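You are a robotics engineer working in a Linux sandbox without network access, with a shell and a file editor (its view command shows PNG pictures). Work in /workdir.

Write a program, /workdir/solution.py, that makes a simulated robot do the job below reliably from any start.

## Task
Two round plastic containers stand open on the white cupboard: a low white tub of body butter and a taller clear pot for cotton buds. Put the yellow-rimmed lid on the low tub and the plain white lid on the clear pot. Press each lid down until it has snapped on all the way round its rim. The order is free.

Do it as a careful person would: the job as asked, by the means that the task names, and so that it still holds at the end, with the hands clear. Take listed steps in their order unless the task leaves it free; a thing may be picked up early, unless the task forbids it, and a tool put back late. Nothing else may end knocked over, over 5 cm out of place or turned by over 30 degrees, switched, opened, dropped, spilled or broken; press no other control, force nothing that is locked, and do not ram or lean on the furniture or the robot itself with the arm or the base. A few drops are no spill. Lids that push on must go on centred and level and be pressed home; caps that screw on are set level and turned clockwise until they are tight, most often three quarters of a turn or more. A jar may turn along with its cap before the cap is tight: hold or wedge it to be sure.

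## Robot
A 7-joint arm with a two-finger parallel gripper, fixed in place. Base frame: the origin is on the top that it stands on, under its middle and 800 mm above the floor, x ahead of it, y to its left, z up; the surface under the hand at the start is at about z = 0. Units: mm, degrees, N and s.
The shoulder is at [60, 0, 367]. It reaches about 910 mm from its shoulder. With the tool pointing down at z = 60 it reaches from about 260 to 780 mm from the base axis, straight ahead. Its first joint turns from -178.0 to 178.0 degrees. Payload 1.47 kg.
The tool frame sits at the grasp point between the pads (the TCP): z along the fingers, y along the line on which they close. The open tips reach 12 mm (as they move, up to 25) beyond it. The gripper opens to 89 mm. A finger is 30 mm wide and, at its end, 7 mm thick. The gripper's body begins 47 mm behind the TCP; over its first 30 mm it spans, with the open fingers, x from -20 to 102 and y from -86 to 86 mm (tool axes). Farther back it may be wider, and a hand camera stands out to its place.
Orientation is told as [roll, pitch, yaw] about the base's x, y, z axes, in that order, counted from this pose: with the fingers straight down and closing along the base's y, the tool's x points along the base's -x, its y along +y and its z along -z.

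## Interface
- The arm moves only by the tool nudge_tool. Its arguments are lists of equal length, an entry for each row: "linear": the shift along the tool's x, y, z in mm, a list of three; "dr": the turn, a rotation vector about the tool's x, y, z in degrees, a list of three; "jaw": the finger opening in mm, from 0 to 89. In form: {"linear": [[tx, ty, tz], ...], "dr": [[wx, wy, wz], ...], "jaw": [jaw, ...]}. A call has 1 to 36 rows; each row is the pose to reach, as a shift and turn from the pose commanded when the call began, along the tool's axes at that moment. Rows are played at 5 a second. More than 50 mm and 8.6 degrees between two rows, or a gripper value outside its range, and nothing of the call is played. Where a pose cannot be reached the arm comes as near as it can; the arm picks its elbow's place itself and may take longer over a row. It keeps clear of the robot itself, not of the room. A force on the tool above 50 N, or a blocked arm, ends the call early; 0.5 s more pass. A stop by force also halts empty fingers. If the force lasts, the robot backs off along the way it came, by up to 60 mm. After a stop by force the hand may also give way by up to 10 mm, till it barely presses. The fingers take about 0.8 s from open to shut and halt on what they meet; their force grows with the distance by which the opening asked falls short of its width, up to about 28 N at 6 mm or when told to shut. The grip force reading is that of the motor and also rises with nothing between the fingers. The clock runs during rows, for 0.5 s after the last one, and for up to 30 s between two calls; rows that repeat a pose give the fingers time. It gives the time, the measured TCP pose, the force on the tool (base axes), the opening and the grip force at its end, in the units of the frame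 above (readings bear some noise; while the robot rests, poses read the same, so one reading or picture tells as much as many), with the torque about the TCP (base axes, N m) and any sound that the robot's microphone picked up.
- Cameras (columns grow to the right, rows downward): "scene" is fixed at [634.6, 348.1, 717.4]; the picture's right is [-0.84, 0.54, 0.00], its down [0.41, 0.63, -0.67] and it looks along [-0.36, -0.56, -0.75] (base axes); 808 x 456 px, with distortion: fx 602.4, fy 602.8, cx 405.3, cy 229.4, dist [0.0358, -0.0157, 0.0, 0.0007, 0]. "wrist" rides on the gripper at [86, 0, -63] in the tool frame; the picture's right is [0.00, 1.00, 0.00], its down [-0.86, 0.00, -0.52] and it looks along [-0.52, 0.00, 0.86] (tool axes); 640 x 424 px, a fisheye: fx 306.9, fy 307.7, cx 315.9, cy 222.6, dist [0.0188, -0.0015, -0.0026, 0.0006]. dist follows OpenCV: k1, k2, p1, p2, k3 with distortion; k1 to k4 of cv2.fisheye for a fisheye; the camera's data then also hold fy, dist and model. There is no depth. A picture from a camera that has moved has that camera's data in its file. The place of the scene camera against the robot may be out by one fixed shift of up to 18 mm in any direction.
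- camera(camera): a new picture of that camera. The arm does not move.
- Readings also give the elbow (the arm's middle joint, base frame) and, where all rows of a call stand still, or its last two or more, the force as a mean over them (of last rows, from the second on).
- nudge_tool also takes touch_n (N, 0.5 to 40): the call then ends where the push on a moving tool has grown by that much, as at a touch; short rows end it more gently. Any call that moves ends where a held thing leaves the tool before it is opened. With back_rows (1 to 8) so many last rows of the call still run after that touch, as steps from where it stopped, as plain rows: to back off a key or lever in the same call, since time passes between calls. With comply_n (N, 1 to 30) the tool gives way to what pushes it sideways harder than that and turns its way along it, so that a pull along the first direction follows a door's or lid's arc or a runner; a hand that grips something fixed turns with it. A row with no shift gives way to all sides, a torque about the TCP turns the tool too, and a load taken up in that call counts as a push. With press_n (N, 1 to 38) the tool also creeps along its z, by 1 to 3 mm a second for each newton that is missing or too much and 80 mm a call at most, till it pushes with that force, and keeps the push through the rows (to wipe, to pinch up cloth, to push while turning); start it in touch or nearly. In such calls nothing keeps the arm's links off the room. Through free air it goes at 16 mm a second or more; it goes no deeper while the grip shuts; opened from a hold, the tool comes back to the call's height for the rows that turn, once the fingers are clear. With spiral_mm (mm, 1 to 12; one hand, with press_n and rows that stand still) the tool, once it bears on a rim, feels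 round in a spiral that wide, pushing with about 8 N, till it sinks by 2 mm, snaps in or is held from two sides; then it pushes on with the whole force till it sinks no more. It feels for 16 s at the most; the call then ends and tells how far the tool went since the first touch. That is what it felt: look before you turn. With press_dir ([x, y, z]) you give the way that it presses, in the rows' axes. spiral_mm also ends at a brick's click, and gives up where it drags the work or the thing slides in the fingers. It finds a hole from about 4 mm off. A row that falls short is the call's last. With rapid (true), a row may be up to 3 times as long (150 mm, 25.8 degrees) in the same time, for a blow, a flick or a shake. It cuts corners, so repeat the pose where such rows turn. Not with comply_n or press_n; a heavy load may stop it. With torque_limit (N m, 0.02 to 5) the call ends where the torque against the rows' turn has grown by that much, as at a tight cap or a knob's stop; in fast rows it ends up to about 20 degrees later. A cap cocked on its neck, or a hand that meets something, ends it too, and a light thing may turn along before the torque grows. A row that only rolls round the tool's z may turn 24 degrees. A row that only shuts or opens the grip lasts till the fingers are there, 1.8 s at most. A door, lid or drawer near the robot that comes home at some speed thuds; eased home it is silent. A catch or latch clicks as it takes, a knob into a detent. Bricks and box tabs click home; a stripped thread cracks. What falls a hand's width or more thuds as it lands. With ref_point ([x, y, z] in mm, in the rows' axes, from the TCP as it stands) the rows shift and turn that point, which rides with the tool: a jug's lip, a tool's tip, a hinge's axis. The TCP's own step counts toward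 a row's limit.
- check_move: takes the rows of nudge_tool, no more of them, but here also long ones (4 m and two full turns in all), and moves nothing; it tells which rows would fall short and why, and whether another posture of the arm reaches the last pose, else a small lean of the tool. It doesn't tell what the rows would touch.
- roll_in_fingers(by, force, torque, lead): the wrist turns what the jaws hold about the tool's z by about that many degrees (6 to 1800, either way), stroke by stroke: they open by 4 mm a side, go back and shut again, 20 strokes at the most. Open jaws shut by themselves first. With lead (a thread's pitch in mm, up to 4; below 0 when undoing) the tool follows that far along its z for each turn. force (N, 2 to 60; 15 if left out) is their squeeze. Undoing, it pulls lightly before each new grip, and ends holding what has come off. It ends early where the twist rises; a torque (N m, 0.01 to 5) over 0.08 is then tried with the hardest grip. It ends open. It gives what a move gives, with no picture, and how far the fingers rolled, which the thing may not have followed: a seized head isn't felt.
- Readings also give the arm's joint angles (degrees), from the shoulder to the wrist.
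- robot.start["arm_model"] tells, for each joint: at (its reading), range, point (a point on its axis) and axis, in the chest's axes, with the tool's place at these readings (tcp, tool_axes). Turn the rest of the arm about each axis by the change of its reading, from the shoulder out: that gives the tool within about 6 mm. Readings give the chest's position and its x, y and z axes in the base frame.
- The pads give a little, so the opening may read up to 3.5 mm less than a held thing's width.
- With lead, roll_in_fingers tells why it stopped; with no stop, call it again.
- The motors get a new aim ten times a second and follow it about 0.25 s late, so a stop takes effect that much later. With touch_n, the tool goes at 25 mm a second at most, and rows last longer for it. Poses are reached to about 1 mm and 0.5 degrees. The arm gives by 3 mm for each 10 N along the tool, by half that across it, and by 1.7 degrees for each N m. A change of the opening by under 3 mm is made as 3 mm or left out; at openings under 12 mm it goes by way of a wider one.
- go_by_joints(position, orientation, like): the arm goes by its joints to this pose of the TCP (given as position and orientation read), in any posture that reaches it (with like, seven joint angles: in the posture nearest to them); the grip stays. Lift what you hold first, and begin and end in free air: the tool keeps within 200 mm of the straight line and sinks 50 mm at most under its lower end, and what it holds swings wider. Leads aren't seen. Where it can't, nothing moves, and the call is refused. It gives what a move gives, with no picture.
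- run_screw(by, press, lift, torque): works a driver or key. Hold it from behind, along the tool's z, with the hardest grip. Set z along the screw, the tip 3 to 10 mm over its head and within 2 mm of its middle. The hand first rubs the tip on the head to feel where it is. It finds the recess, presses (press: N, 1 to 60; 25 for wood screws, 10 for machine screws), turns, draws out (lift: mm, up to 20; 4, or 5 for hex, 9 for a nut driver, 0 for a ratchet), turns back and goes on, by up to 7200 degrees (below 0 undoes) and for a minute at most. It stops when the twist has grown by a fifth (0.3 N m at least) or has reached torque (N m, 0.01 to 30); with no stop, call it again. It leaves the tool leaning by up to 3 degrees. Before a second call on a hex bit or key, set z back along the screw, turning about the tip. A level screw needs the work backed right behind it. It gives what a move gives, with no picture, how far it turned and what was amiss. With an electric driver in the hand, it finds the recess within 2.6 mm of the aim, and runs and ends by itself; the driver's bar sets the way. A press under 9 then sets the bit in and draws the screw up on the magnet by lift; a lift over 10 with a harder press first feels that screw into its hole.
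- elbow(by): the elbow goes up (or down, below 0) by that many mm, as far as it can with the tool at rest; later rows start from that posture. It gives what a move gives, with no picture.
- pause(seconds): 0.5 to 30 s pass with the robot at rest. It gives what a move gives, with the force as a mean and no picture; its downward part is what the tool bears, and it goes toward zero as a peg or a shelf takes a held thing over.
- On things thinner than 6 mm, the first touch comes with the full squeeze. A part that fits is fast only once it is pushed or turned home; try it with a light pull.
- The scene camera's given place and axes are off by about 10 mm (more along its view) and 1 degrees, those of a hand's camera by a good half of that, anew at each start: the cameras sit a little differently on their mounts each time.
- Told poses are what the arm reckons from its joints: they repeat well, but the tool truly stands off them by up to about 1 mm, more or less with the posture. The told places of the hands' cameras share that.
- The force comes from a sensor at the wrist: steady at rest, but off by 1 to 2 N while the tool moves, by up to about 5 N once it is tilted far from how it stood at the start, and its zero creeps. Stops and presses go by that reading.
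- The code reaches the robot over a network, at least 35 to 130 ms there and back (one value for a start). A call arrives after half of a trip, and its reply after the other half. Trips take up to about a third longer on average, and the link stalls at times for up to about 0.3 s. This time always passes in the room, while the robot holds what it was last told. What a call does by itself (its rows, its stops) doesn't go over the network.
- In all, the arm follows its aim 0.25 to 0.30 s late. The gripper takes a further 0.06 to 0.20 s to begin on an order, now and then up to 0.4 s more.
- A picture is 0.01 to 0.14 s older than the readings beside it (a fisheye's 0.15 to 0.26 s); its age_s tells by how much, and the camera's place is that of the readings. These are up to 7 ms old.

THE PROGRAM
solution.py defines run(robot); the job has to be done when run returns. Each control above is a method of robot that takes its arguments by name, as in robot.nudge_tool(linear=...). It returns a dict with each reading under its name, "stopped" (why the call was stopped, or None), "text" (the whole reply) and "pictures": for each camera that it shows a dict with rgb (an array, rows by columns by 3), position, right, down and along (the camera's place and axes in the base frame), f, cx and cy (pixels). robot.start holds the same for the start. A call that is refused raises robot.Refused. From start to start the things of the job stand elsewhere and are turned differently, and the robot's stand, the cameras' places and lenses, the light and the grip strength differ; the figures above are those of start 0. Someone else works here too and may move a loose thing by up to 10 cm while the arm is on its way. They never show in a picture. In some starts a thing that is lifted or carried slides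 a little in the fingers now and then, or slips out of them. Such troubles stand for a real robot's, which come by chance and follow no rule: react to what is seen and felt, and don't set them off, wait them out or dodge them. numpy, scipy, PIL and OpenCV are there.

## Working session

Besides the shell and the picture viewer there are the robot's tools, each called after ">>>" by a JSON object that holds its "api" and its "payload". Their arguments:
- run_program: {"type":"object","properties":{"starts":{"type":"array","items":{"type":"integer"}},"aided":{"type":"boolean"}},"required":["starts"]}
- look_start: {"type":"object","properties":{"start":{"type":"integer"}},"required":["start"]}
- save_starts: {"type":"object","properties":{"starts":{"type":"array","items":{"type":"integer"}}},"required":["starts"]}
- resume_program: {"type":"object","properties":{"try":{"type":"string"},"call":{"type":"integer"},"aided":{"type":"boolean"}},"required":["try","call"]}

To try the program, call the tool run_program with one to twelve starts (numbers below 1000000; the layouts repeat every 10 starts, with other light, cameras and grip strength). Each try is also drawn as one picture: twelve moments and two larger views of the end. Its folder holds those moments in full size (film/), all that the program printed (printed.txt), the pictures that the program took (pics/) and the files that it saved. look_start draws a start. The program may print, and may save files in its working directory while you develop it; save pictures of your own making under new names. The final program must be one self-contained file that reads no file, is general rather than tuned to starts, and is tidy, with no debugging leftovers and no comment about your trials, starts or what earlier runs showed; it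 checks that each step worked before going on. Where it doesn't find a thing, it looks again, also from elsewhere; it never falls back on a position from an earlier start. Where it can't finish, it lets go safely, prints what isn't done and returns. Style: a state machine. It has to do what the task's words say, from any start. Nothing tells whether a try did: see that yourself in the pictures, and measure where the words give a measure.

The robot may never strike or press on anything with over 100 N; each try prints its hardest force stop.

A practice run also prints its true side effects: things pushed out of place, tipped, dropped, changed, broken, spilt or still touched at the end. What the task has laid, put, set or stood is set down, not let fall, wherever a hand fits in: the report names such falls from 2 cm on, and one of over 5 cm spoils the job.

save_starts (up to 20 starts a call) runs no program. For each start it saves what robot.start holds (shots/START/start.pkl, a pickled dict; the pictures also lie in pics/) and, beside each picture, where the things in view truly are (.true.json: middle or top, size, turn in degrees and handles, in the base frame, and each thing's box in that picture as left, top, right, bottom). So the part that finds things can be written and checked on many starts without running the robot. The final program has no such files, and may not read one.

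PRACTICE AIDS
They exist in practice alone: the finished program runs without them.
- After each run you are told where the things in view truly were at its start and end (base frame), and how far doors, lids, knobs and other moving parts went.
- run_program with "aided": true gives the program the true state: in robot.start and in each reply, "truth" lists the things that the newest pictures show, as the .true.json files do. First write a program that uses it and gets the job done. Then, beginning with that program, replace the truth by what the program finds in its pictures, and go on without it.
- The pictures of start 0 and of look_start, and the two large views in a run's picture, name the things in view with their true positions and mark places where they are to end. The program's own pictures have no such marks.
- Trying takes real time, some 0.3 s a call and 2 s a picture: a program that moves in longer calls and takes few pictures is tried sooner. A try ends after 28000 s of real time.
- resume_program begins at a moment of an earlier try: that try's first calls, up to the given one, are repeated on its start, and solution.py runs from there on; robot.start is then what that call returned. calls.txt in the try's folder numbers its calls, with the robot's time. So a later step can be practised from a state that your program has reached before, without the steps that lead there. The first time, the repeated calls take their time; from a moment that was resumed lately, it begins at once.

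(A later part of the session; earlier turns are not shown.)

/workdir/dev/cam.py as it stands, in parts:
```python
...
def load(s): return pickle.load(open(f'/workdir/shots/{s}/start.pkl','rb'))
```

```bash
cd /workdir; for r in 004_start0 005_start4 006_start0 008_start14; do echo == $r; grep -n "press\|touch \|snap" runs/$r/printed.txt | python3 -c "
import sys,re
for l in sys.stdin:
    m=re.match(r'(\d+):(.*?)\| t\s*(\S+) (\[.*?\]) (\[.*?\]) F (\[.*?\]) T (\[.*?\])',l)
    if m: print(m[1],m[2].strip(),m[4],'F',m[6],'SNAP' if 'snap' in l else '')
" | tail -24; done
```

```text
== 004_start0
30 touch 0 2.5 [580.0, -118.7, 112.1] F [0.3, -0.2, 0.6] 
38 touch -2.5 0 [568.1, -120.4, 111.9] F [-0.2, -0.2, 0.8] 
46 touch 2 -2 [575.3, -124.2, 112.1] F [-0.2, -0.3, 0.2] 
84 touch 0 2.5 [287.7, -159.4, 70.9] F [-0.1, -0.3, -0.1] 
92 touch -2.5 0 [281.7, -158.2, 70.6] F [-0.4, -0.4, 0.1] 
100 touch 2 -2 [279.3, -162.2, 70.0] F [0.6, -0.5, 0.0] 
== 005_start4
185 hook [537.4, -106.0, 129.7] F [0.0, -0.1, -0.3] 
187 level [552.4, -105.4, 123.9] F [0.0, -0.2, -0.2] 
188 down [552.7, -105.2, 118.0] F [0.0, 0.0, -0.5] 
191 back [552.4, -105.1, 137.6] F [0.3, 0.0, -0.3] 
193 above 0 -3.5 [529.5, -112.4, 138.8] F [-0.1, -0.2, 0.07] 
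194 hook [537.6, -112.4, 129.8] F [-0.2, 0.0, 0.0] 
196 level [551.8, -112.4, 123.3] F [0.2, -0.3, 0.0] 
197 down [551.7, -112.6, 117.2] F [0.0, -0.2, -0.7] 
200 back [551.3, -112.7, 138.0] F [-0.1, 0.2, -0.5] 
202 above 2.5 -3 [532.6, -111.5, 137.9] F [0.18, -0.06, -0.12] 
203 hook [539.6, -112.7, 129.7] F [0.0, -0.2, -0.4] 
205 level [554.5, -111.7, 124.5] F [0.1, -0.2, -0.2] 
206 down [554.5, -111.8, 118.2] F [0.2, 0.0, -0.2] 
209 back [554.3, -111.2, 138.1] F [-0.2, -0.2, -0.2] 
211 above -2.5 3 [527.0, -106.5, 138.6] F [0.1, -0.09, 0.17] 
212 hook [534.7, -105.9, 129.3] F [0.2, 0.1, -0.1] 
214 level [549.7, -106.5, 124.0] F [0.1, -0.2, -0.4] 
215 down [549.9, -105.9, 119.0] F [-0.3, -0.1, -0.3] 
218 back [550.3, -106.4, 138.8] F [-0.1, 0.0, -0.2] 
220 move [449.3, -150.0, 199.6] F [-0.45, -0.46, -0.13] 
221 move [450.0, -149.7, 40.5] F [0.46, -0.06, -0.59] 
222 move [450.2, -149.6, 30.3] F [-0.1, -0.3, 0.2] 
223 grip [450.2, -149.6, 30.2] F [-0.07, -0.22, -0.23] 
224 back [449.4, -150.0, 89.6] F [0.2, -0.1, 0.0] 
== 006_start0
== 008_start14
142 press 35 [282.9, -4.9, 58.3] F [-2.26, -0.87, 36.6] 
146 touch 0 0 [327.4, -5.3, 115.3] F [0.5, 0.2, 0.8] 
147 press 15 [329.7, -5.8, 114.5] F [0.56, 0.4, 14.39] 
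148 press 25 [332.2, -5.4, 113.9] F [1.48, -0.13, 24.57] 
149 press 35 [334.3, -5.9, 113.4] F [2.8, 0.19, 34.75] 
276 touch 30 0 [614.9, -50.9, 78.3] F [-0.1, -0.3, 1.1] 
277 press 5 [613.8, -50.8, 76.9] F [1.01, -0.16, 3.69] 
278 press 8 [614.3, -50.7, 76.6] F [0.04, -0.39, 7.91] 
279 press 11 [614.2, -50.6, 76.5] F [-0.04, -0.27, 10.95] 
280 press 14 [614.7, -50.6, 76.5] F [-0.28, 0.04, 14.4] 
281 press 17 [615.2, -50.6, 76.3] F [-0.17, 0.16, 17.03] 
282 press 20 [616.4, -50.5, 76.1] F [0.38, 0.51, 20.33] 
283 press 23 [616.9, -50.4, 75.9] F [0.9, 0.3, 23.31] 
284 press 26 [617.6, -50.9, 75.7] F [1.29, 0.18, 26.17] 
285 press 30 [618.3, -50.6, 75.7] F [2.35, -0.01, 29.81] 
286 press 35 [621.5, -50.7, 74.8] F [4.45, -0.03, 33.99] 
290 touch 30 180 [554.7, -50.9, 78.7] F [0.3, 0.2, 0.7] SNAP
291 press 15 [555.4, -50.9, 78.1] F [-2.83, 0.02, 14.66] 
292 press 25 [555.7, -50.9, 77.9] F [-5.69, -0.05, 26.47] 
293 press 35 [556.4, -51.0, 77.8] F [-7.64, 0.66, 37.82] 
297 touch 0 0 [584.6, -50.9, 78.6] F [-0.4, 0.1, 1.3] 
298 press 15 [585.4, -51.4, 78.4] F [-2.27, 0.46, 14.22] 
299 press 25 [586.3, -51.3, 78.2] F [-4.56, 0.31, 26.26] 
300 press 35 [587.3, -51.2, 78.0] F [-6.4, 1.09, 37.28] 
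```

```bash
cd /workdir; sed -n '288,289p;294,296p;301,304p' runs/008_start14/printed.txt | cut -c1-150; grep -n -i "snap" runs/00[3467]*/printed.txt | cut -c1-220; grep -n -B6 -A8 -i "snap" runs/003_start0/printed.txt | cut -c1-130 | head -50; python3 - <<'E'
import pickle
log=pickle.load(open('/workdir/runs/013_start0/log.pkl','rb'))
print(log[33][2]['text'][-400:]); 
for i in (25,28,55): print([t for t in log[i][2]['truth'] if t['name']=='lid'])
E
```

```text
   TRUTH [574.0, -50.0, 25.0] 0 [574.0, -50.0, 49.0] 0 [45.0, 54.0]
move          | t 349.1 [554.6, -51.0, 85.7] [0.1, 0.0, -90.2] F [0.3, -0.1, 0.2] T [0.0, 0.05, 0.0] w 0.0 22.9   {}
back          | t 358.8 [547.2, -49.5, 90.2] [0.1, 0.0, -90.2] F [-0.1, 0.0, -0.2] T [-0.03, -0.02, 0.0] w 0.0 22.6   {}
   TRUTH [567.0, -49.0, 25.0] 0 [567.0, -49.0, 49.0] 0 [45.0, 54.0]
move          | t 360.1 [584.5, -52.0, 85.4] [0.0, 0.0, -90.2] F [0.2, -0.2, 0.3] T [0.0, 0.04, 0.0] w 0.0 22.5   {}
back          | t 370.1 [576.7, -51.0, 88.8] [0.0, 0.0, -89.8] F [0.2, -0.2, 0.3] T [0.0, 0.04, 0.0] w 0.0 22.8   {}
   TRUTH [558.0, -49.0, 25.0] 0 [558.0, -49.0, 49.0] 0 [45.0, 54.0]
back          | t 371.2 [576.7, -50.2, 149.5] [0.1, 0.2, -89.7] F [0.6, 0.0, -0.3] T [-0.02, 0.09, 0.0] w 81.9 0.0   {}
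runs/003_start0/printed.txt:54:press         | t  74.3 [585.5, -124.7, 117.5] [-0.3, -0.4, 0.0] F [-5.76, 3.78, 25.69] T [0.15, 0.33, 0.0] w 0.0 22.1   {'heard': 'snap'}
runs/003_start0/printed.txt:124:press 10      | t 169.4 [288.4, -160.6, 63.0] [-0.2, -0.1, -0.2] F [-0.95, 0.46, 8.0] T [0.14, 0.02, 0.01] w 72.0 27.7   {'heard': 'snap'}
48-grip          | t  65.7 [583.3, -122.0, 105.2] [0.1, -0.5, -0.4] F [-0.12, -0.17, 0.93] T [0.07, 0.02, 0.0] w 88.8 0.0   {}
49-move          | t  67.1 [577.0, -119.5, 142.3] [0.1, 0.5, 0.1] F [-0.21, 0.24, 0.48] T [-0.05, -0.03, 0.0] w 88.8 0.0   {}
50-[582.0, -122.0, 46.0] {'name': 'cotton bud pot cap', 'centre': [582.0, -122.0, 89.0], 'size': [74.0, 74.0, 12.0], 'yaw': 180.0,
51-grip          | t  69.0 [577.1, -119.5, 142.1] [0.1, 0.5, 0.1] F [0.06, 0.12, 0.13] T [0.0, 0.04, 0.0] w 0.0 22.3   {}
52-move          | t  70.0 [582.3, -122.1, 127.0] [-0.2, 0.0, 0.1] F [0.1, -0.3, -0.1] T [0.05, 0.01, 0.0] w 0.0 22.0   {}
53-touch 0       | t  72.1 [582.3, -122.0, 119.5] [-0.2, 0.0, 0.1] F [0.0, -0.3, 0.9] T [0.06, 0.01, 0.0] w 0.0 22.4 STOP stopped 
54:press         | t  74.3 [585.5, -124.7, 117.5] [-0.3, -0.4, 0.0] F [-5.76, 3.78, 25.69] T [0.15, 0.33, 0.0] w 0.0 22.1   {'hear
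55-move          | t  75.1 [582.6, -122.7, 118.0] [-0.2, -0.4, 0.0] F [2.7, -2.1, 12.9] T [0.02, -0.08, 0.0] w 0.0 21.8   {}
56-move          | t  76.1 [589.8, -98.4, 118.6] [0.7, 0.9, 0.0] F [-0.2, 0.0, 0.7] T [-0.03, -0.03, -0.01] w 0.0 22.0   {}
57-touch 1       | t  77.4 [591.0, -98.1, 118.4] [0.7, 0.8, 0.0] F [0.3, -0.4, 0.6] T [0.01, 0.0, 0.0] w 0.0 22.6 STOP stopped in 
58-press         | t  79.6 [593.7, -100.0, 117.5] [0.2, 0.1, 0.2] F [-6.07, 3.69, 26.22] T [0.11, 0.18, 0.01] w 0.0 22.2   {}
59-move          | t  80.4 [593.7, -100.0, 117.8] [0.2, 0.2, 0.2] F [-1.2, 1.9, 15.4] T [0.05, 0.01, 0.01] w 0.0 21.7   {}
60-move          | t  81.4 [566.9, -100.1, 118.4] [-0.3, 0.4, -0.2] F [0.6, -0.5, 0.5] T [0.12, 0.03, 0.0] w 0.0 22.6   {}
61-touch 2       | t  82.5 [568.0, -101.0, 118.3] [-0.2, 0.4, -0.3] F [-0.5, 0.2, 0.5] T [0.03, -0.04, 0.0] w 0.0 21.9 STOP stoppe
62-press         | t  84.8 [571.6, -103.1, 117.4] [-0.1, -0.3, -0.4] F [-4.91, 2.58, 26.22] T [0.12, 0.23, 0.0] w 0.0 22.0   {}
--
118-up            | t 160.2 [287.6, -161.5, 74.8] [0.2, -0.3, 0.3] F [0.18, -0.07, -0.34] T [0.0, 0.02, 0.01] w 72.0 28.1   {}
119-up            | t 161.4 [288.1, -160.6, 75.3] [-0.2, 0.0, -0.2] F [-0.12, -0.18, -0.19] T [0.05, 0.03, 0.01] w 72.0 28.5   {}
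120-touch 0 0     | t 163.9 [288.1, -160.7, 68.7] [-0.2, 0.0, -0.2] F [-0.3, 0.0, 0.5] T [-0.01, -0.01, 0.0] w 72.0 27.6 STOP stop
121-[288.0, -162.0, 25.0] {'name': 'lid', 'centre': [288.0, -160.0, 54.0], 'size': [72.0, 72.0, 10.0], 'yaw': 179.0, 'tilt': 0, 'f
122-press 4       | t 165.8 [288.3, -160.5, 64.4] [-0.2, 0.0, -0.2] F [-0.12, -0.26, 2.15] T [0.07, 0.06, 0.0] w 72.0 27.9   {}
123-press 7       | t 167.6 [288.5, -160.6, 64.3] [-0.2, 0.0, -0.2] F [-1.33, 0.67, 7.38] T [0.09, 0.09, 0.0] w 72.0 28.1   {}
124:press 10      | t 169.4 [288.4, -160.6, 63.0] [-0.2, -0.1, -0.2] F [-0.95, 0.46, 8.0] T [0.14, 0.02, 0.01] w 72.0 27.7   {'hea
125-press 13      | t 171.2 [288.9, -161.0, 63.0] [-0.2, -0.1, -0.2] F [-2.06, 1.24, 12.39] T [0.18, 0.06, 0.01] w 72.0 27.2   {}
126-press 16      | t 173.0 [288.9, -161.1, 62.9] [-0.2, -0.1, -0.2] F [-2.41, 1.71, 15.71] T [0.17, 0.07, 0.01] w 72.0 28.0   {}
127-press 19      | t 174.8 [289.0, -161.2, 62.9] [-0.2, -0.2, -0.2] F [-3.14, 2.35, 18.86] T [0.14, 0.02, 0.02] w 72.0 28.1   {}
128-[289.0, -161.0, 25.0] {'name': 'lid', 'centre': [289.0, -161.0, 48.0], 'size': [72.0, 72.0, 10.0], 'yaw': 179.0, 'tilt': 0, 'f
129-grip          | t 176.9 [289.0, -161.0, 63.0] [-0.2, 0.0, -0.2] F [0.1, -0.18, -0.36] T [0.03, 0.05, 0.0] w 88.8 0.0   {}
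130-move          | t 178.3 [287.1, -161.5, 102.9] [0.0, 0.3, 0.3] F [-0.13, 0.08, -0.28] T [0.0, -0.02, 0.0] w 88.8 0.0   {}
131-[289.0, -161.0, 25.0] {'name': 'lid', 'centre': [289.0, -161.0, 48.0], 'size': [72.0, 72.0, 10.0], 'yaw': 179.0, 'tilt': 0, 'f
132-grip          | t 180.1 [287.2, -161.5, 102.8] [0.0, 0.3, 0.3] F [0.09, -0.21, -0.4] T [0.08, 0.03, 0.0] w 0.0 20.7   {}
gles: [-63.3, 6.2, 23.1, 166.1, -16.9, 8.5, -113.0]
elbow: [114.0, -61.9, 653.0]
joints allow a turn about the tool's z of: [350.0, -100.0]
chest position: [-0.2, -0.0, 367.0]
chest axes: [[1.0, 0.0, 0.0], [0.0, 1.0, 0.0], [0.0, 0.0, 1.0]]
heard: snap
stopped in row 8: the force on the tool changed by as much as was asked; the commanded pose now lies on the row's line, as far along as the tool got
[{'name': 'lid', 'centre': [288.0, -163.0, 50.0], 'size': [72.0, 72.0, 10.0], 'yaw': -125.0, 'tilt': 0, 'foot_top_z': [44.0, 55.0]}]
[{'name': 'lid', 'centre': [288.0, -163.0, 49.0], 'size': [72.0, 72.0, 10.0], 'yaw': -125.0, 'tilt': 0, 'foot_top_z': [45.0, 54.0]}]
[{'name': 'lid', 'centre': [294.0, -167.0, 49.0], 'size': [72.0, 72.0, 10.0], 'yaw': -125.0, 'tilt': 0, 'foot_top_z': [45.0, 54.0]}]
```

```bash
cd /workdir; ls; ls dev runs; cat dev/main.py
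```

```text
dev
pics
runs
shots
solution.py
start0
dev:
base.py
blocked.pkl
c1.py
cam.py
e1.py
e2.py
e3.py
e4.py
e5.py
e6.py
e7.py
e8.py
h.py
held.py
ld.py
m.py
main.py
mont.py
mounts.pkl
o.py
o2.py
offs.py
ov.py
p1.py
p2.py
rail.py
scene_a.png
scene_b.png
shape.py
shim.py
tr.py
v.png
wrist_a.png
wrist_b.png

runs:
002_start0
003_start0
004_start0
005_start4
006_start0
007_start7
008_start14
011_start6
012_start1
012_start10
012_start13
012_start15
012_start17
012_start19
012_start24
012_start32
012_start38
013_start0
014_start1
014_start4
014_start5
014_start7
015_start4
016_start6
"""Puts the yellow-rimmed lid on the low tub and the white lid on the clear pot, and snaps both on.

The hand camera finds the four things by laying their round outlines on the edges in its pictures.
Each lid is gripped across its rim, hooked over one side of its container's rim and swung level,
which centres it. It is then let go and pressed with the shut fingers, in the middle and round the
rim, until it is heard to snap. Units are mm, degrees and N; places are in the base frame.
"""
import copy
import itertools
import math
from dataclasses import dataclass, field

import cv2
import numpy as np
from scipy.optimize import least_squares
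from scipy.signal import fftconvolve
from scipy.spatial.transform import Rotation

UP = np.array([0.0, 0.0, 1.0])
FLAT = np.array([1.0, 1.0, 0.0])
TOOL_DOWN = np.diag([-1.0, 1.0, -1.0])
SHOULDER = np.array([60.0, 0.0, 367.0])

OPEN, HOLD, SHUT = 89.0, 60.0, 0.0      # finger openings
FINGER_HALF_WIDTH = 15.0
WRIST_BACK, WRIST_RADIUS = 250.0, 80.0  # the arm's bulkiest part near the tool
TRAVEL_Z = 170.0                        # carries a lid over the pot, and the wrist under the towel rail
SURVEY_Z = 290.0
HOOK_TILT = 12.0
GIVE_SLANT = 0.35                       # under load the arm gives outwards by this share of its give upwards
PRESS_N = (20.0, 33.0)                  # the second is used only while the lid has not snapped
GUARD_N = 5.0                           # an unforeseen touch of this force ends a descent

# Places to look from: along the wall, out from the wall, and the hand's turn.
SURVEY_VIEWS = ((-90, 340, 25), (100, 340, -35), (100, 230, 25), (-90, 230, -35))
FURTHER_VIEWS = ((0, 280, 0), (190, 260, -20), (170, 380, 10))

# How often a step may be begun for one lid.
PATIENCE = {'survey': 10, 'pick': 8, 'aim': 14, 'inspect': 6, 'press': 3, 'recover': 6}


# ---------------------------------------------------------------- geometry

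def heading(degrees):
    """The level unit vector at this angle from the base's x."""
    a = np.radians(degrees)
    return np.stack([np.cos(a), np.sin(a), np.zeros_like(a)], -1)


def wrap(degrees):
    return (degrees + 180.0) % 360.0 - 180.0


def azimuth(point):
    """The angle at which the shoulder sees a point."""
    return math.degrees(math.atan2(*(point - SHOULDER)[1::-1]))


def turned(rotvec):
    return Rotation.from_rotvec(rotvec, degrees=True).as_matrix()


def turn_between(axes, other):
    return Rotation.from_matrix(axes.T @ other).as_rotvec(degrees=True)


def tool_axes(facing, lean=0.0):
    """The tool pointing down, its camera on the side `facing` and its wrist leant to that side."""
    return turned((facing - 180.0) * UP) @ TOOL_DOWN @ turned([0.0, -lean, 0.0])


def glide(start, end, step):
    """Evenly spaced poses (position, axes) that lead from one pose to another."""
    shift, turn = end[0] - start[0], turn_between(start[1], end[1])
    count = max(1, math.ceil(np.linalg.norm(shift) / step), math.ceil(np.linalg.norm(turn) / 7.0))
    return [(start[0] + shift * s, start[1] @ turned(turn * s)) for s in np.linspace(0, 1, count + 1)[1:]]


def tip_reach(opening):
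    """How far the fingertips stand beyond the TCP."""
    return np.interp(opening, [30, 60, 74, 82, 89], [24.8, 21.3, 17.6, 15.3, 12.2])


def finger_corners(opening, side):
    y, z = opening / 2, tip_reach(opening)
    profile = ((y, z), (y + 8, z), (y + 16, z - 25), (y + 30, z - 55), (y, z - 45))
    return np.array([(x, side * b, c) for x in (-FINGER_HALF_WIDTH, FINGER_HALF_WIDTH) for b, c in profile])


def hand_skin():
    """Points on the open fingers and on the underside of the gripper and camera, in the tool's axes."""
    lines = [((15, 52, 18), (15, 62, -13)), ((15, 62, -13), (20, 86, -47)), ((20, 86, -47), (38, 52, -47)),
             ((38, 52, -47), (38, 0, -47))]
    lines += [((-a[0], *a[1:]), (-b[0], *b[1:])) for a, b in lines]
    lines += [((38, 20, -47), (102, 20, -47)), ((102, 20, -47), (102, 0, -47)), ((-60, 17, -75), (-60, 0, -75))]
    half = np.concatenate([np.linspace(a, b, 5) for a, b in lines])
    return np.concatenate([half, half * [1, -1, 1]])


HAND_SKIN = hand_skin()


@dataclass
class Wall:
    angle: float  # of the normal that points into the room
    foot: np.ndarray

    def distance(self, points):
        return (points - self.foot) @ heading(self.angle)

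    def room(self, position, axes):
        """The gap between the wall and the hand or wrist."""
        wrist = self.distance(position - WRIST_BACK * axes[:, 2]) - WRIST_RADIUS
        return min(wrist, self.distance(position + HAND_SKIN @ axes.T).min())

    def lean_needed(self, point):
        """The lean that keeps the wrist off the wall while the tool is over this point."""
        return float(np.clip(math.degrees((WRIST_RADIUS + 10.0 - self.distance(point)) / WRIST_BACK), 0.0, 10.0))


# ---------------------------------------------------------------- the things

ANY, LIGHTER, DARKER, PALER = (0, 0), (1, 0), (-1, 0), (0, -1)  # how light and warmth change outwards


@dataclass(eq=False)
class Thing:
    """A round thing. Its foot, shoulder and rings are circles: (radius, height, look of the edge)."""
    name: str
    radius: float
    height: float
    foot: tuple
    shoulder: tuple
    rings: tuple
    proof: float               # the share of its outline that must lie on edges for it to count as seen
    centre: np.ndarray = None  # of its underside
    axes: np.ndarray = field(default_factory=lambda: np.eye(3))

    @property
    def tilt(self):
        return math.degrees(math.acos(min(1.0, self.axes[2, 2])))

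    def placed(self, points):
        return self.centre + points @ self.axes.T

    def outline(self, eye):
        """The edges seen from `eye`, in the thing's own axes: points, directions and looks."""
        eye = self.axes.T @ (eye - self.centre)
        angles = np.arange(0.0, 360.0, 5.0)
        near = heading(angles) @ eye > self.radius
        arcs = [(ring, angles) for ring in self.rings] + [(self.foot, angles[near]), (self.shoulder, angles[~near])]
        parts = [(heading(a) * r + z * UP, heading(a + 90), look) for (r, z, look), a in arcs]
        if math.hypot(*eye[:2]) > self.radius and self.height > 20:
            spread = math.degrees(math.acos(self.radius / math.hypot(*eye[:2])))
            shares = np.linspace(0.1, 0.95, int(self.height / 3))[:, None]
            for angle in math.degrees(math.atan2(eye[1], eye[0])) + np.array([-spread, spread]):
                low, high = (heading(angle) * r + z * UP for r, z, _ in (self.foot, self.shoulder))
                parts.append((low + shares * (high - low), np.tile(UP, (len(shares), 1)), self.shoulder[2]))
        parts = [(points, along, np.tile(look, (len(points), 1))) for points, along, look in parts]
        return [np.concatenate(column) for column in zip(*parts)]

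    def hull(self):
        ring = heading(np.arange(0.0, 360.0, 15.0)) * self.radius
        return self.placed(np.concatenate([ring, ring + self.height * UP]))

    def gap(self, points):
        """The least distance from the thing to any of these points."""
        offset = points - self.centre
        return np.maximum(np.hypot(*offset.T[:2]) - self.radius, offset[:, 2] - self.height).min()


@dataclass(eq=False)
class Pair:
    lid: Thing
    box: Thing
    bore: float        # the inner radius of the lid's skirt
    depth: float       # how far the skirt reaches down over the rim when the lid lies on loosely
    hook_depth: float
    snapped: bool = False
    done: bool = False

    @property
    def seat_z(self):
        return self.box.height - self.depth


def make_pairs():
    yellow = Thing('the yellow-rimmed lid', 36.0, 10.0, (34.1, 0.6, PALER), (34.3, 7.8, PALER),
                   ((25.5, 7.5, LIGHTER), (22.4, 7.5, DARKER)), proof=0.65)
    white = Thing('the white lid', 37.0, 12.0, (36.3, -1.0, ANY), (36.5, 10.6, ANY), ((36.6, 10.5, ANY),), proof=0.55)
    tub = Thing('the low tub', 32.0, 49.0, (31.5, 4.1, LIGHTER), (31.6, 49.0, ANY), ((30.4, 49.0, LIGHTER),), proof=0.43)
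    pot = Thing('the clear pot', 35.5, 91.0, (35.4, 1.4, LIGHTER), (35.4, 91.0, LIGHTER), (), proof=0.43)
    return [Pair(yellow, tub, bore=33.0, depth=4.2, hook_depth=3.0),
            Pair(white, pot, bore=36.3, depth=8.0, hook_depth=4.5)]


# ---------------------------------------------------------------- seeing

class Shot:
    """A picture with its camera. Colours are logarithms, so light and shade only add to them."""

    def __init__(self, picture, mount_error=None):
        self.lens = picture
        self.told_origin = np.array(picture['position'], float)
        self.told_axes = np.column_stack([picture['right'], picture['down'], picture['along']])
        self.mount_error = np.zeros(6) if mount_error is None else mount_error  # shift and turn
        rgb = cv2.GaussianBlur(picture['rgb'].astype(np.float32), (0, 0), 0.8)
        red, green, blue = cv2.split(np.log(rgb + 8.0))
        self.light = (red + green + blue) / 3
        self.warmth = red - blue
        self.yellowness = green - blue
        self.clear = cv2.erode((rgb.max(2) > 14).astype(np.float32), np.ones((5, 5), np.uint8))

    @property
    def origin(self):
        return self.told_origin + self.told_axes @ self.mount_error[:3]

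    def project(self, points):
        x, y, z = np.moveaxis((points - self.origin) @ self.told_axes @ turned(self.mount_error[3:]), -1, 0)
        k = list(self.lens.get('dist', [])) + [0.0] * 5
        if self.lens.get('model') == 'fisheye':
            r = np.maximum(np.hypot(x, y), 1e-9)
            a = np.arctan2(r, z)
            gain = a * (1 + k[0] * a**2 + k[1] * a**4 + k[2] * a**6 + k[3] * a**8) / r
            u, v = x * gain, y * gain
        else:
            x, y = x / np.maximum(z, 1.0), y / np.maximum(z, 1.0)
            r2 = np.minimum(x * x + y * y, 1.5)
            gain = 1 + k[0] * r2 + k[1] * r2**2 + k[4] * r2**3
            u = x * gain + 2 * k[2] * x * y + k[3] * (r2 + 2 * x * x)
            v = y * gain + 2 * k[3] * x * y + k[2] * (r2 + 2 * y * y)
        f = self.lens['f']
        return np.stack([self.lens['cx'] + f * u, self.lens['cy'] + self.lens.get('fy', f) * v], -1)

    def without(self, points, margin=3):
        """The same shot with the part that these points span left out."""
        shot = copy.copy(self)
        hull = cv2.convexHull(np.round(self.project(points)).astype(np.int32))
        shot.clear = cv2.polylines(cv2.fillConvexPoly(self.clear.copy(), hull, 0.0), [hull], True, 0.0, 2 * margin)
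        return shot


def sample(image, pixels):
    """The image's values at a two-dimensional array of pixels; 0 outside it."""
    return cv2.remap(image, np.clip(pixels, -9, 9999).astype(np.float32), None, cv2.INTER_LINEAR)


def plane(centre, half, step, z):
    """A square grid of points at height z."""
    run = np.arange(-half, half + step / 2, step)
    x, y = np.meshgrid(centre[0] + run, centre[1] + run, indexing='ij')
    return np.stack([x, y, np.full_like(x, z)], -1)


def spot_yellow_ring(shots):
    """Roughly where the yellow lid lies within the arm's reach, or None."""
    step = 4.0
    grid = plane((0, 0), 800, step, 10.0)
    radius = np.linalg.norm(plane((0, 0), 56, step, 0.0), axis=2)
    bands = [((radius >= inner) & (radius <= outer)).astype(np.float32) for inner, outer in ((24, 35), (0, 18), (42, 54))]
    scores = []
    for shot in shots:
        pixels = shot.project(grid)
        seen = sample(shot.clear, pixels)
        totals, shares = ([cv2.filter2D(image, -1, band / band.sum(), borderType=cv2.BORDER_CONSTANT) for band in bands]
                          for image in (sample(shot.yellowness, pixels) * seen, seen))
        ring, inside, around = np.array(totals) / np.maximum(shares, 0.05)
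        scores.append((ring - np.maximum(inside, around)) * (shares[0] > 0.6))
    score = np.max(scores, axis=0)
    return grid.reshape(-1, 3)[score.argmax()] * FLAT if score.max() > 0.2 else None


def find_wall(shots, near):
    """The wall behind the cupboard, or None: the long edge where white gives way to brown."""
    away = np.arange(-60.0, 560.0, 4.0)
    along = np.arange(-400.0, 401.0, 20.0)
    gaps = (2, 4, 8, 14)

    def edge_at(angle):
        points = near - away[:, None, None] * heading(angle) + along[:, None] * heading(angle + 90)
        length = np.zeros(len(away))
        for shot in shots:
            pixels = shot.project(points)
            warmth, seen = sample(shot.warmth, pixels), sample(shot.clear, pixels) > 0.99
            for gap in gaps:
                both = np.roll(seen, -gap, 0) & np.roll(seen, gap, 0)
                rise = np.roll(warmth, -gap, 0) - np.roll(warmth, gap, 0)
                length += (np.clip((rise - 0.28) / 0.12, 0, 1) * both).sum(1) * 20.0 / len(gaps)
        length[:max(gaps)] = length[-max(gaps):] = 0
        return length.max() / len(shots), angle, away[length.argmax()]

    rough = max(map(edge_at, np.arange(0.0, 360.0, 3.0)))[1]
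    length, angle, distance = max(map(edge_at, rough + np.arange(-3.0, 3.1, 0.5)))
    return Wall(angle, near - distance * heading(angle)) if length > 90 else None


def edges_near(shot, thing, reach):
    """For the outline's points in view: the pixel, normal, weight and offset of the nearest edge."""
    points, along, look = thing.outline(shot.origin)
    pixels, ahead, outside = (shot.project(thing.placed(p)) for p in (points, points + 0.1 * along, points * [1.01, 1.01, 1]))
    sideways = (ahead - pixels) / np.linalg.norm(ahead - pixels, axis=1, keepdims=True)
    normal = sideways @ [[0, 1], [-1, 0]]
    normal *= np.sign((normal * (outside - pixels)).sum(1, keepdims=True))
    run = np.arange(-reach - 1.0, reach + 1.1, 0.5)
    lines = pixels[:, None] + run[:, None] * normal[:, None]
    profile = np.stack([sum(sample(image, lines + k * sideways[:, None]) for k in (-1.5, 0, 1.5)) / 3
                        for image in (shot.light, shot.warmth)], -1)
    change = profile[:, 2:] - profile[:, :-2]
    slope = np.where(look.any(1)[:, None], np.maximum((change * look[:, None]).sum(2), 0), np.linalg.norm(change, axis=2))
    left, middle, right = slope[:, :-2], slope[:, 1:-1], slope[:, 2:]
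    peaks = middle * (middle >= left) * (middle > right)
    best = np.argmax(np.sqrt(peaks) * np.exp(-0.5 * (run[2:-2] / reach) ** 2), axis=1)
    a, b, c, strength = (v[np.arange(len(best)), best] for v in (left, middle, right, peaks))
< truncated lines 382-627 >
...views = []
        for views in (SURVEY_VIEWS, FURTHER_VIEWS):
            for view in views:
                position, facing = self.viewpoint(*view)
                self.travel(position, tool_axes(facing))
                self.views.append(self.look_past_lid())
                if not self.spots:
                    self.wall = find_wall(self.views, self.middle) or self.wall
            if self.find_things():
                if self.grip is not None:
                    return 'aim'
                return 'inspect' if self.lid_is_on_top() else 'pick'
        return 'survey' if self.begun['survey'] < 2 else 'give_up'

    def pick(self):
        """Grips the lid across its rim and lifts it."""
        hand, lid = self.hand, self.pair.lid
        lean = max(self.wall.lean_needed(lid.centre), self.wall.lean_needed(self.pair.box.centre))
        facing = self.roomiest(lambda f: [self.gripping_pose(lid.centre, f, lean)], self.things_but(lid))
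        position, axes = self.gripping_pose(lid.centre, facing, lean)
        self.travel(position * FLAT + TRAVEL_Z * UP, axes)
        shots = [hand.look()]
        if locate(shots, lid) < lid.proof:
            return 'survey'
        hand.descend(*self.gripping_pose(lid.centre + 22.0 * UP, facing, lean))
        shots.append(hand.look())
        if locate(shots[-1:], lid) < lid.proof:
            return 'survey'
        if self.views and not self.lid_is_on_top():
            calibrate(self.views + shots, self.things_but())
            locate(shots[-1:], lid)
        self.views = []
        hand.descend(*self.gripping_pose(lid.centre, facing, lean))
        hand.set_jaw(HOLD)
        if abs(hand.width - 2 * lid.radius) > 5.0:
            raise Hindered('the lid is not between the fingers')
        self.grip = np.array([*(lid.centre - hand.position) @ hand.axes, 0.0, lean])
        self.pair.snapped = hand.heard_snap = False
        self.misses = 0
        hand.rise(12.0)
        return 'aim'

    def aim(self):
        """Carries the lid over its container, and measures both from close by."""
        hand, lid, box = self.hand, self.pair.lid, self.pair.box
        self.facing = self.roomiest(lambda f: [self.hook_pose(f, out, -self.pair.depth, tilt)
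                                               for out, tilt in ((self.run_up(), HOOK_TILT), (0.0, 0.0))],
                                    self.things_but(lid, box))
        position, axes = self.hook_pose(self.facing, 0.0, 0.0, 0.0)
        self.travel(position * FLAT + TRAVEL_Z * UP, axes)
        for close in (False, True):
            if close:
                hand.descend(*self.hook_pose(self.facing, 0.0, 28.0 + self.tips_below_lid(), 0.0))
            shot = hand.look(margin=1)
            if not self.see_held_lid(shot) or abs(self.grip[0]) > 12.0 or not -12.0 < self.grip[4] < 25.0:
                return 'put_down'
            if locate([shot.without(lid.hull())], box) < box.proof:
                return 'survey'
        return 'seat'

    def seat(self):
        """Hooks the tilted lid's low side over the rim, draws it snug, swings it level and lowers it."""
        hand, pair = self.hand, self.pair
        out, low = self.run_up(), -pair.hook_depth
        hand.descend(*self.hook_pose(self.facing, out, 8.0 + self.tips_below_lid(), HOOK_TILT))
        beside, snug = (self.hook_pose(self.facing, o, low, HOOK_TILT) for o in (out, -2.0))
        swing = [self.hook_pose(self.facing, -2.0 - 1.5 * s, low, HOOK_TILT * (1 - s)) for s in np.linspace(0, 1, 9)[1:]]
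        hooked = hand.play(glide(hand.pose, beside, 1.8) + glide(beside, snug, 1.5), touch_n=GUARD_N)
        level = hooked and hand.play(swing, touch_n=GUARD_N)
        landed = hooked and (not level or hand.feel_down(pair.depth - pair.hook_depth + 5.0))
        if landed and (hand.heard_snap or self.see_held_lid(hand.look(margin=1)) and self.lid_lies_home()):
            return 'release'
        hand.rise(30.0)
        self.misses += 1
        return 'aim' if self.misses < 3 else 'put_down'

    def release(self):
        self.place_held_lid()
        self.let_go()
        return 'inspect'

    def inspect(self):
        """Checks from above that the lid lies level on its container, before and after pressing."""
        hand, pair = self.hand, self.pair
        position, axes = self.pressing_pose(pair.lid.centre)
        self.travel(position * FLAT + TRAVEL_Z * UP, axes)
        shots = [hand.look()]
        hand.descend(position + 35.0 * UP, axes)
        shots.append(hand.look())
        if locate_freely(shots, pair.lid) < pair.lid.proof or not self.lid_is_on_top():
            return 'survey'
        pair.box.centre = pair.lid.centre * FLAT
        pair.snapped |= hand.heard_snap
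        if not (pair.snapped or self.lid_lies_home()):
            return 'pick'
        pair.done = pair.snapped and 'press' in self.begun and self.lid_lies_home()
        return 'withdraw' if pair.done else 'press'

    def press(self):
        """Presses the lid's middle until it snaps, then its rim all the way round."""
        hand, pair = self.hand, self.pair
        middle = pair.lid.centre
        hand.set_jaw(SHUT)
        for offset in [np.zeros(3), *(18.0 * heading(self.facing + np.arange(0.0, 360.0, 90.0)))]:
            position, axes = self.pressing_pose(middle + offset, self.facing)
            for force in PRESS_N:
                hand.descend(position + 5.0 * UP, axes)
                if not hand.feel_down(12.0, step=1.2):
                    raise Hindered('the lid is not under the fingers')
                hand.push_down(force)
                if hand.heard_snap:
                    break
        hand.rise(20.0)
        hand.set_jaw(OPEN)
        return 'inspect'

    def withdraw(self):
        self.hand.rise(TRAVEL_Z - self.hand.position[2])
        self.hand.heard_snap = False
        return 'next_lid'

    def put_down(self):
        """Sets the held lid on a free part of the top, to take it anew."""
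        self.set_lid_aside()
        return 'survey'

    def recover(self):
        """Gets clear after a hindrance, and sees whether the lid is still held."""
        self.hand.rise(25.0)
        if not self.holding():
            self.let_go()
        return 'survey'

    def give_up(self):
        """Leaves this lid safely and turns to the next."""
        try:
            if self.holding():
                self.set_lid_aside()
            self.let_go()
            return self.withdraw()
        except (Hindered, self.robot.Refused) as trouble:
            print(f'The arm could not get clear: {trouble}')
            return 'report'

    def report(self):
        for pair in self.pairs:
            print(f"{'Done' if pair.done else 'Not done'}: {pair.lid.name} snapped on {pair.box.name}.")

    # ------------------------------------------------------------ finding things

    def viewpoint(self, along, out, turn):
        """The position and facing for one view of a survey."""
        normal, sideways = heading(self.wall.angle), heading(self.wall.angle - 90)
        outwards = sideways if sideways @ self.middle > 0 else -sideways
        position = self.middle + (out - self.wall.distance(self.middle)) * normal + along * outwards
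        return position + SURVEY_Z * UP, self.ahead + turn

    def look_past_lid(self):
        shot = self.hand.look()
        if self.grip is None:
            return shot
        self.place_held_lid()
        return shot.without(self.pair.lid.hull(), margin=25)

    def find_things(self):
        """Finds the things in the survey's shots. Tells whether the lid and container in hand are known."""
        shots, yellow = self.views, self.pairs[0].lid
        if not self.spots:
            yellow.centre = spot_yellow_ring(shots)
            if yellow.centre is None:
                return False
            calibrate(shots, [yellow], (12, 8, 5, 3, 2))
        taken = []
        for pair in self.pairs:
            if pair is self.pair and self.grip is not None:
                continue
            if search(shots, pair.lid, self.middle, (0.0, pair.seat_z), taken):
                taken.append(pair.lid.centre)
                shots = [shot.without(pair.lid.hull()) for shot in shots]
        for pair in self.pairs:
            if self.lid_is_on_top(pair):
                pair.box.centre = pair.lid.centre * FLAT
            elif search(shots, pair.box, self.middle, (0.0,), taken):
                taken.append(pair.box.centre)
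        if taken and not self.spots:
            calibrate(self.views, self.things_but())
            self.wall = find_wall(self.views, self.middle) or self.wall
            self.spots = [thing.centre for thing in self.things_but()]
        return self.pair.lid.centre is not None and self.pair.box.centre is not None

    def things_but(self, *left_out):
        things = [thing for pair in self.pairs for thing in (pair.lid, pair.box)]
        return [thing for thing in things if thing.centre is not None and thing not in left_out]

    def lid_is_on_top(self, pair=None):
        pair = pair or self.pair
        held = pair is self.pair and self.grip is not None
        return not held and pair.lid.centre is not None and pair.lid.centre[2] > pair.box.height / 2

    def lid_lies_home(self):
        """Whether the lid is level, with its skirt down over the container's rim."""
        lid = self.pair.lid
        return lid.tilt < 2.5 and -3.5 < lid.centre[2] - self.pair.seat_z < 0.45 * self.pair.depth

    # ------------------------------------------------------------ the held lid

    def holding(self):
        return self.grip is not None and self.hand.width > 2 * self.pair.lid.radius - 6.0

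    def place_held_lid(self):
        position, axes = self.hand.pose
        self.pair.lid.centre = position + axes @ self.grip[:3]
        self.pair.lid.axes = axes @ turned([*self.grip[3:], 0.0]) @ TOOL_DOWN

    def see_held_lid(self, shot):
        """Measures how the lid sits in the fingers, also after it has slid. Tells whether it is seen."""
        if not self.holding():
            raise Hindered('the lid has left the fingers')
        lid, known, found = self.pair.lid, self.grip, []
        for pitch, x, z in itertools.product((0, -12, 12), (0, -7, 7), (0, -7, 6, -14, -21)):
            guess = known + [x, 0, z, 0, pitch]

            def apply(change):
                self.grip = guess + change
                self.place_held_lid()

            fit([shot], [lid], apply, np.array([6.0, 1.5, 6.0, 0.5, 8.0]), (10, 6, 3, 2, 1.5))
            found.append((support([shot], lid), self.grip))
            if found[-1][0] > 0.75:
                break
        best, grip = max(found, key=lambda entry: entry[0])
        self.grip = grip if best > 0.55 else known
        self.place_held_lid()
        return best > 0.55

    def tips_below_lid(self):
        return max(0.0, tip_reach(self.hand.width) - self.grip[2] + FINGER_HALF_WIDTH * abs(math.radians(self.grip[4])))

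    def run_up(self):
        """How far outside the rim the hook comes down: fingertips that stand out must pass beside it."""
        tight = self.pair.lid.radius - self.pair.box.radius < 3.0
        return 27.0 if tight and self.tips_below_lid() > 1.0 else 3.0

    def holding_pose(self, centre, facing, tilt):
        """The tool's pose that has the held lid at this place, its side `facing` lowered by `tilt`."""
        axes = tool_axes(facing, tilt) @ turned([*self.grip[3:], 0.0]).T
        return centre - axes @ self.grip[:3], axes

    def hook_pose(self, facing, out, up, tilt):
        """The tool's pose that has the low side of the lid's skirt this far outside and over the rim."""
        pair = self.pair
        hook = pair.box.centre + (pair.bore + out) * heading(facing) + (pair.box.height + up) * UP
        return self.holding_pose(hook - pair.bore * tool_axes(facing, tilt)[:, 0], facing, tilt)

    def let_go(self):
        self.hand.set_jaw(OPEN)
        self.grip = None

    def set_lid_aside(self):
        others = self.things_but(self.pair.lid)
        spots = self.spots + [(a + b) / 2 for a, b in itertools.combinations(self.spots, 2)]
        spot = max(spots, key=lambda s: min([70.0, self.wall.distance(s) - 40.0] + [t.gap(s[None]) for t in others]))
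        position, axes = self.holding_pose(spot, self.roomiest(lambda f: [self.holding_pose(spot, f, 0.0)], others), 0.0)
        self.travel(position * FLAT + TRAVEL_Z * UP, axes)
        self.hand.play(glide(self.hand.pose, (position + (12.0 + self.tips_below_lid()) * UP, axes), 5.0), touch_n=GUARD_N)
        if not self.hand.stopped:
            self.hand.feel_down(40.0, step=1.2)
        self.let_go()

    # ------------------------------------------------------------ keeping clear

    @staticmethod
    def gripping_pose(centre, facing, lean):
        """The tool's pose in which the fingertips close just above the underside of a lid."""
        axes = tool_axes(facing, lean)
        return centre - (tip_reach(73.0) + 2.0 + FINGER_HALF_WIDTH * math.radians(lean)) * axes[:, 2], axes

    def pressing_pose(self, centre, facing=None):
        """The tool's pose in which the shut fingertips touch the top of a lid at this place."""
        lean = self.wall.lean_needed(self.pair.lid.centre - 18.0 * heading(self.wall.angle))

        def pose(facing):
            axes = tool_axes(facing, lean)
            tip = [FINGER_HALF_WIDTH * min(1.0, lean / 3.0), 0.0, tip_reach(SHUT)]
            return centre + self.pair.lid.height * UP - axes @ tip, axes

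        if facing is None:
            facing = self.facing = self.roomiest(lambda f: [pose(f)], self.things_but(self.pair.lid, self.pair.box))
        return pose(facing)

    def roomiest(self, poses_for, others):
        """The facing whose poses keep best clear of the wall, of other things and of the wrist's stops."""
        def merit(facing):
            poses = poses_for(facing)
            gaps = [self.wall.room(*pose) + 12.0 for pose in poses]
            gaps += [thing.gap(position + HAND_SKIN @ axes.T) for position, axes in poses for thing in others]
            wound = abs(facing - self.ahead + wrap(self.ahead - azimuth(poses[0][0])))
            return min(25.0, *gaps) - 0.02 * abs(facing - self.ahead) - max(0.0, wound - 125.0)

        return max(self.ahead + np.arange(-85.0, 86.0, 5.0), key=merit)

    def travel(self, position, axes):
        """Goes to a pose by way of the travel height, keeping off the wall."""
        hand = self.hand
        z = max(TRAVEL_Z, min(hand.position[2], position[2]))
        start, end = (hand.position * FLAT + z * UP, hand.axes), (position * FLAT + z * UP, axes)
        least = min(10.0, self.wall.room(*start), self.wall.room(*end))
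        across = [(p + max(0.0, least - self.wall.room(p, a)) * heading(self.wall.angle), a) for p, a in glide(start, end, 25.0)]
        hand.follow(glide(hand.pose, start, 20.0) + across + glide(end, (position, axes), 25.0))


def run(robot):
    Job(robot).run()
```

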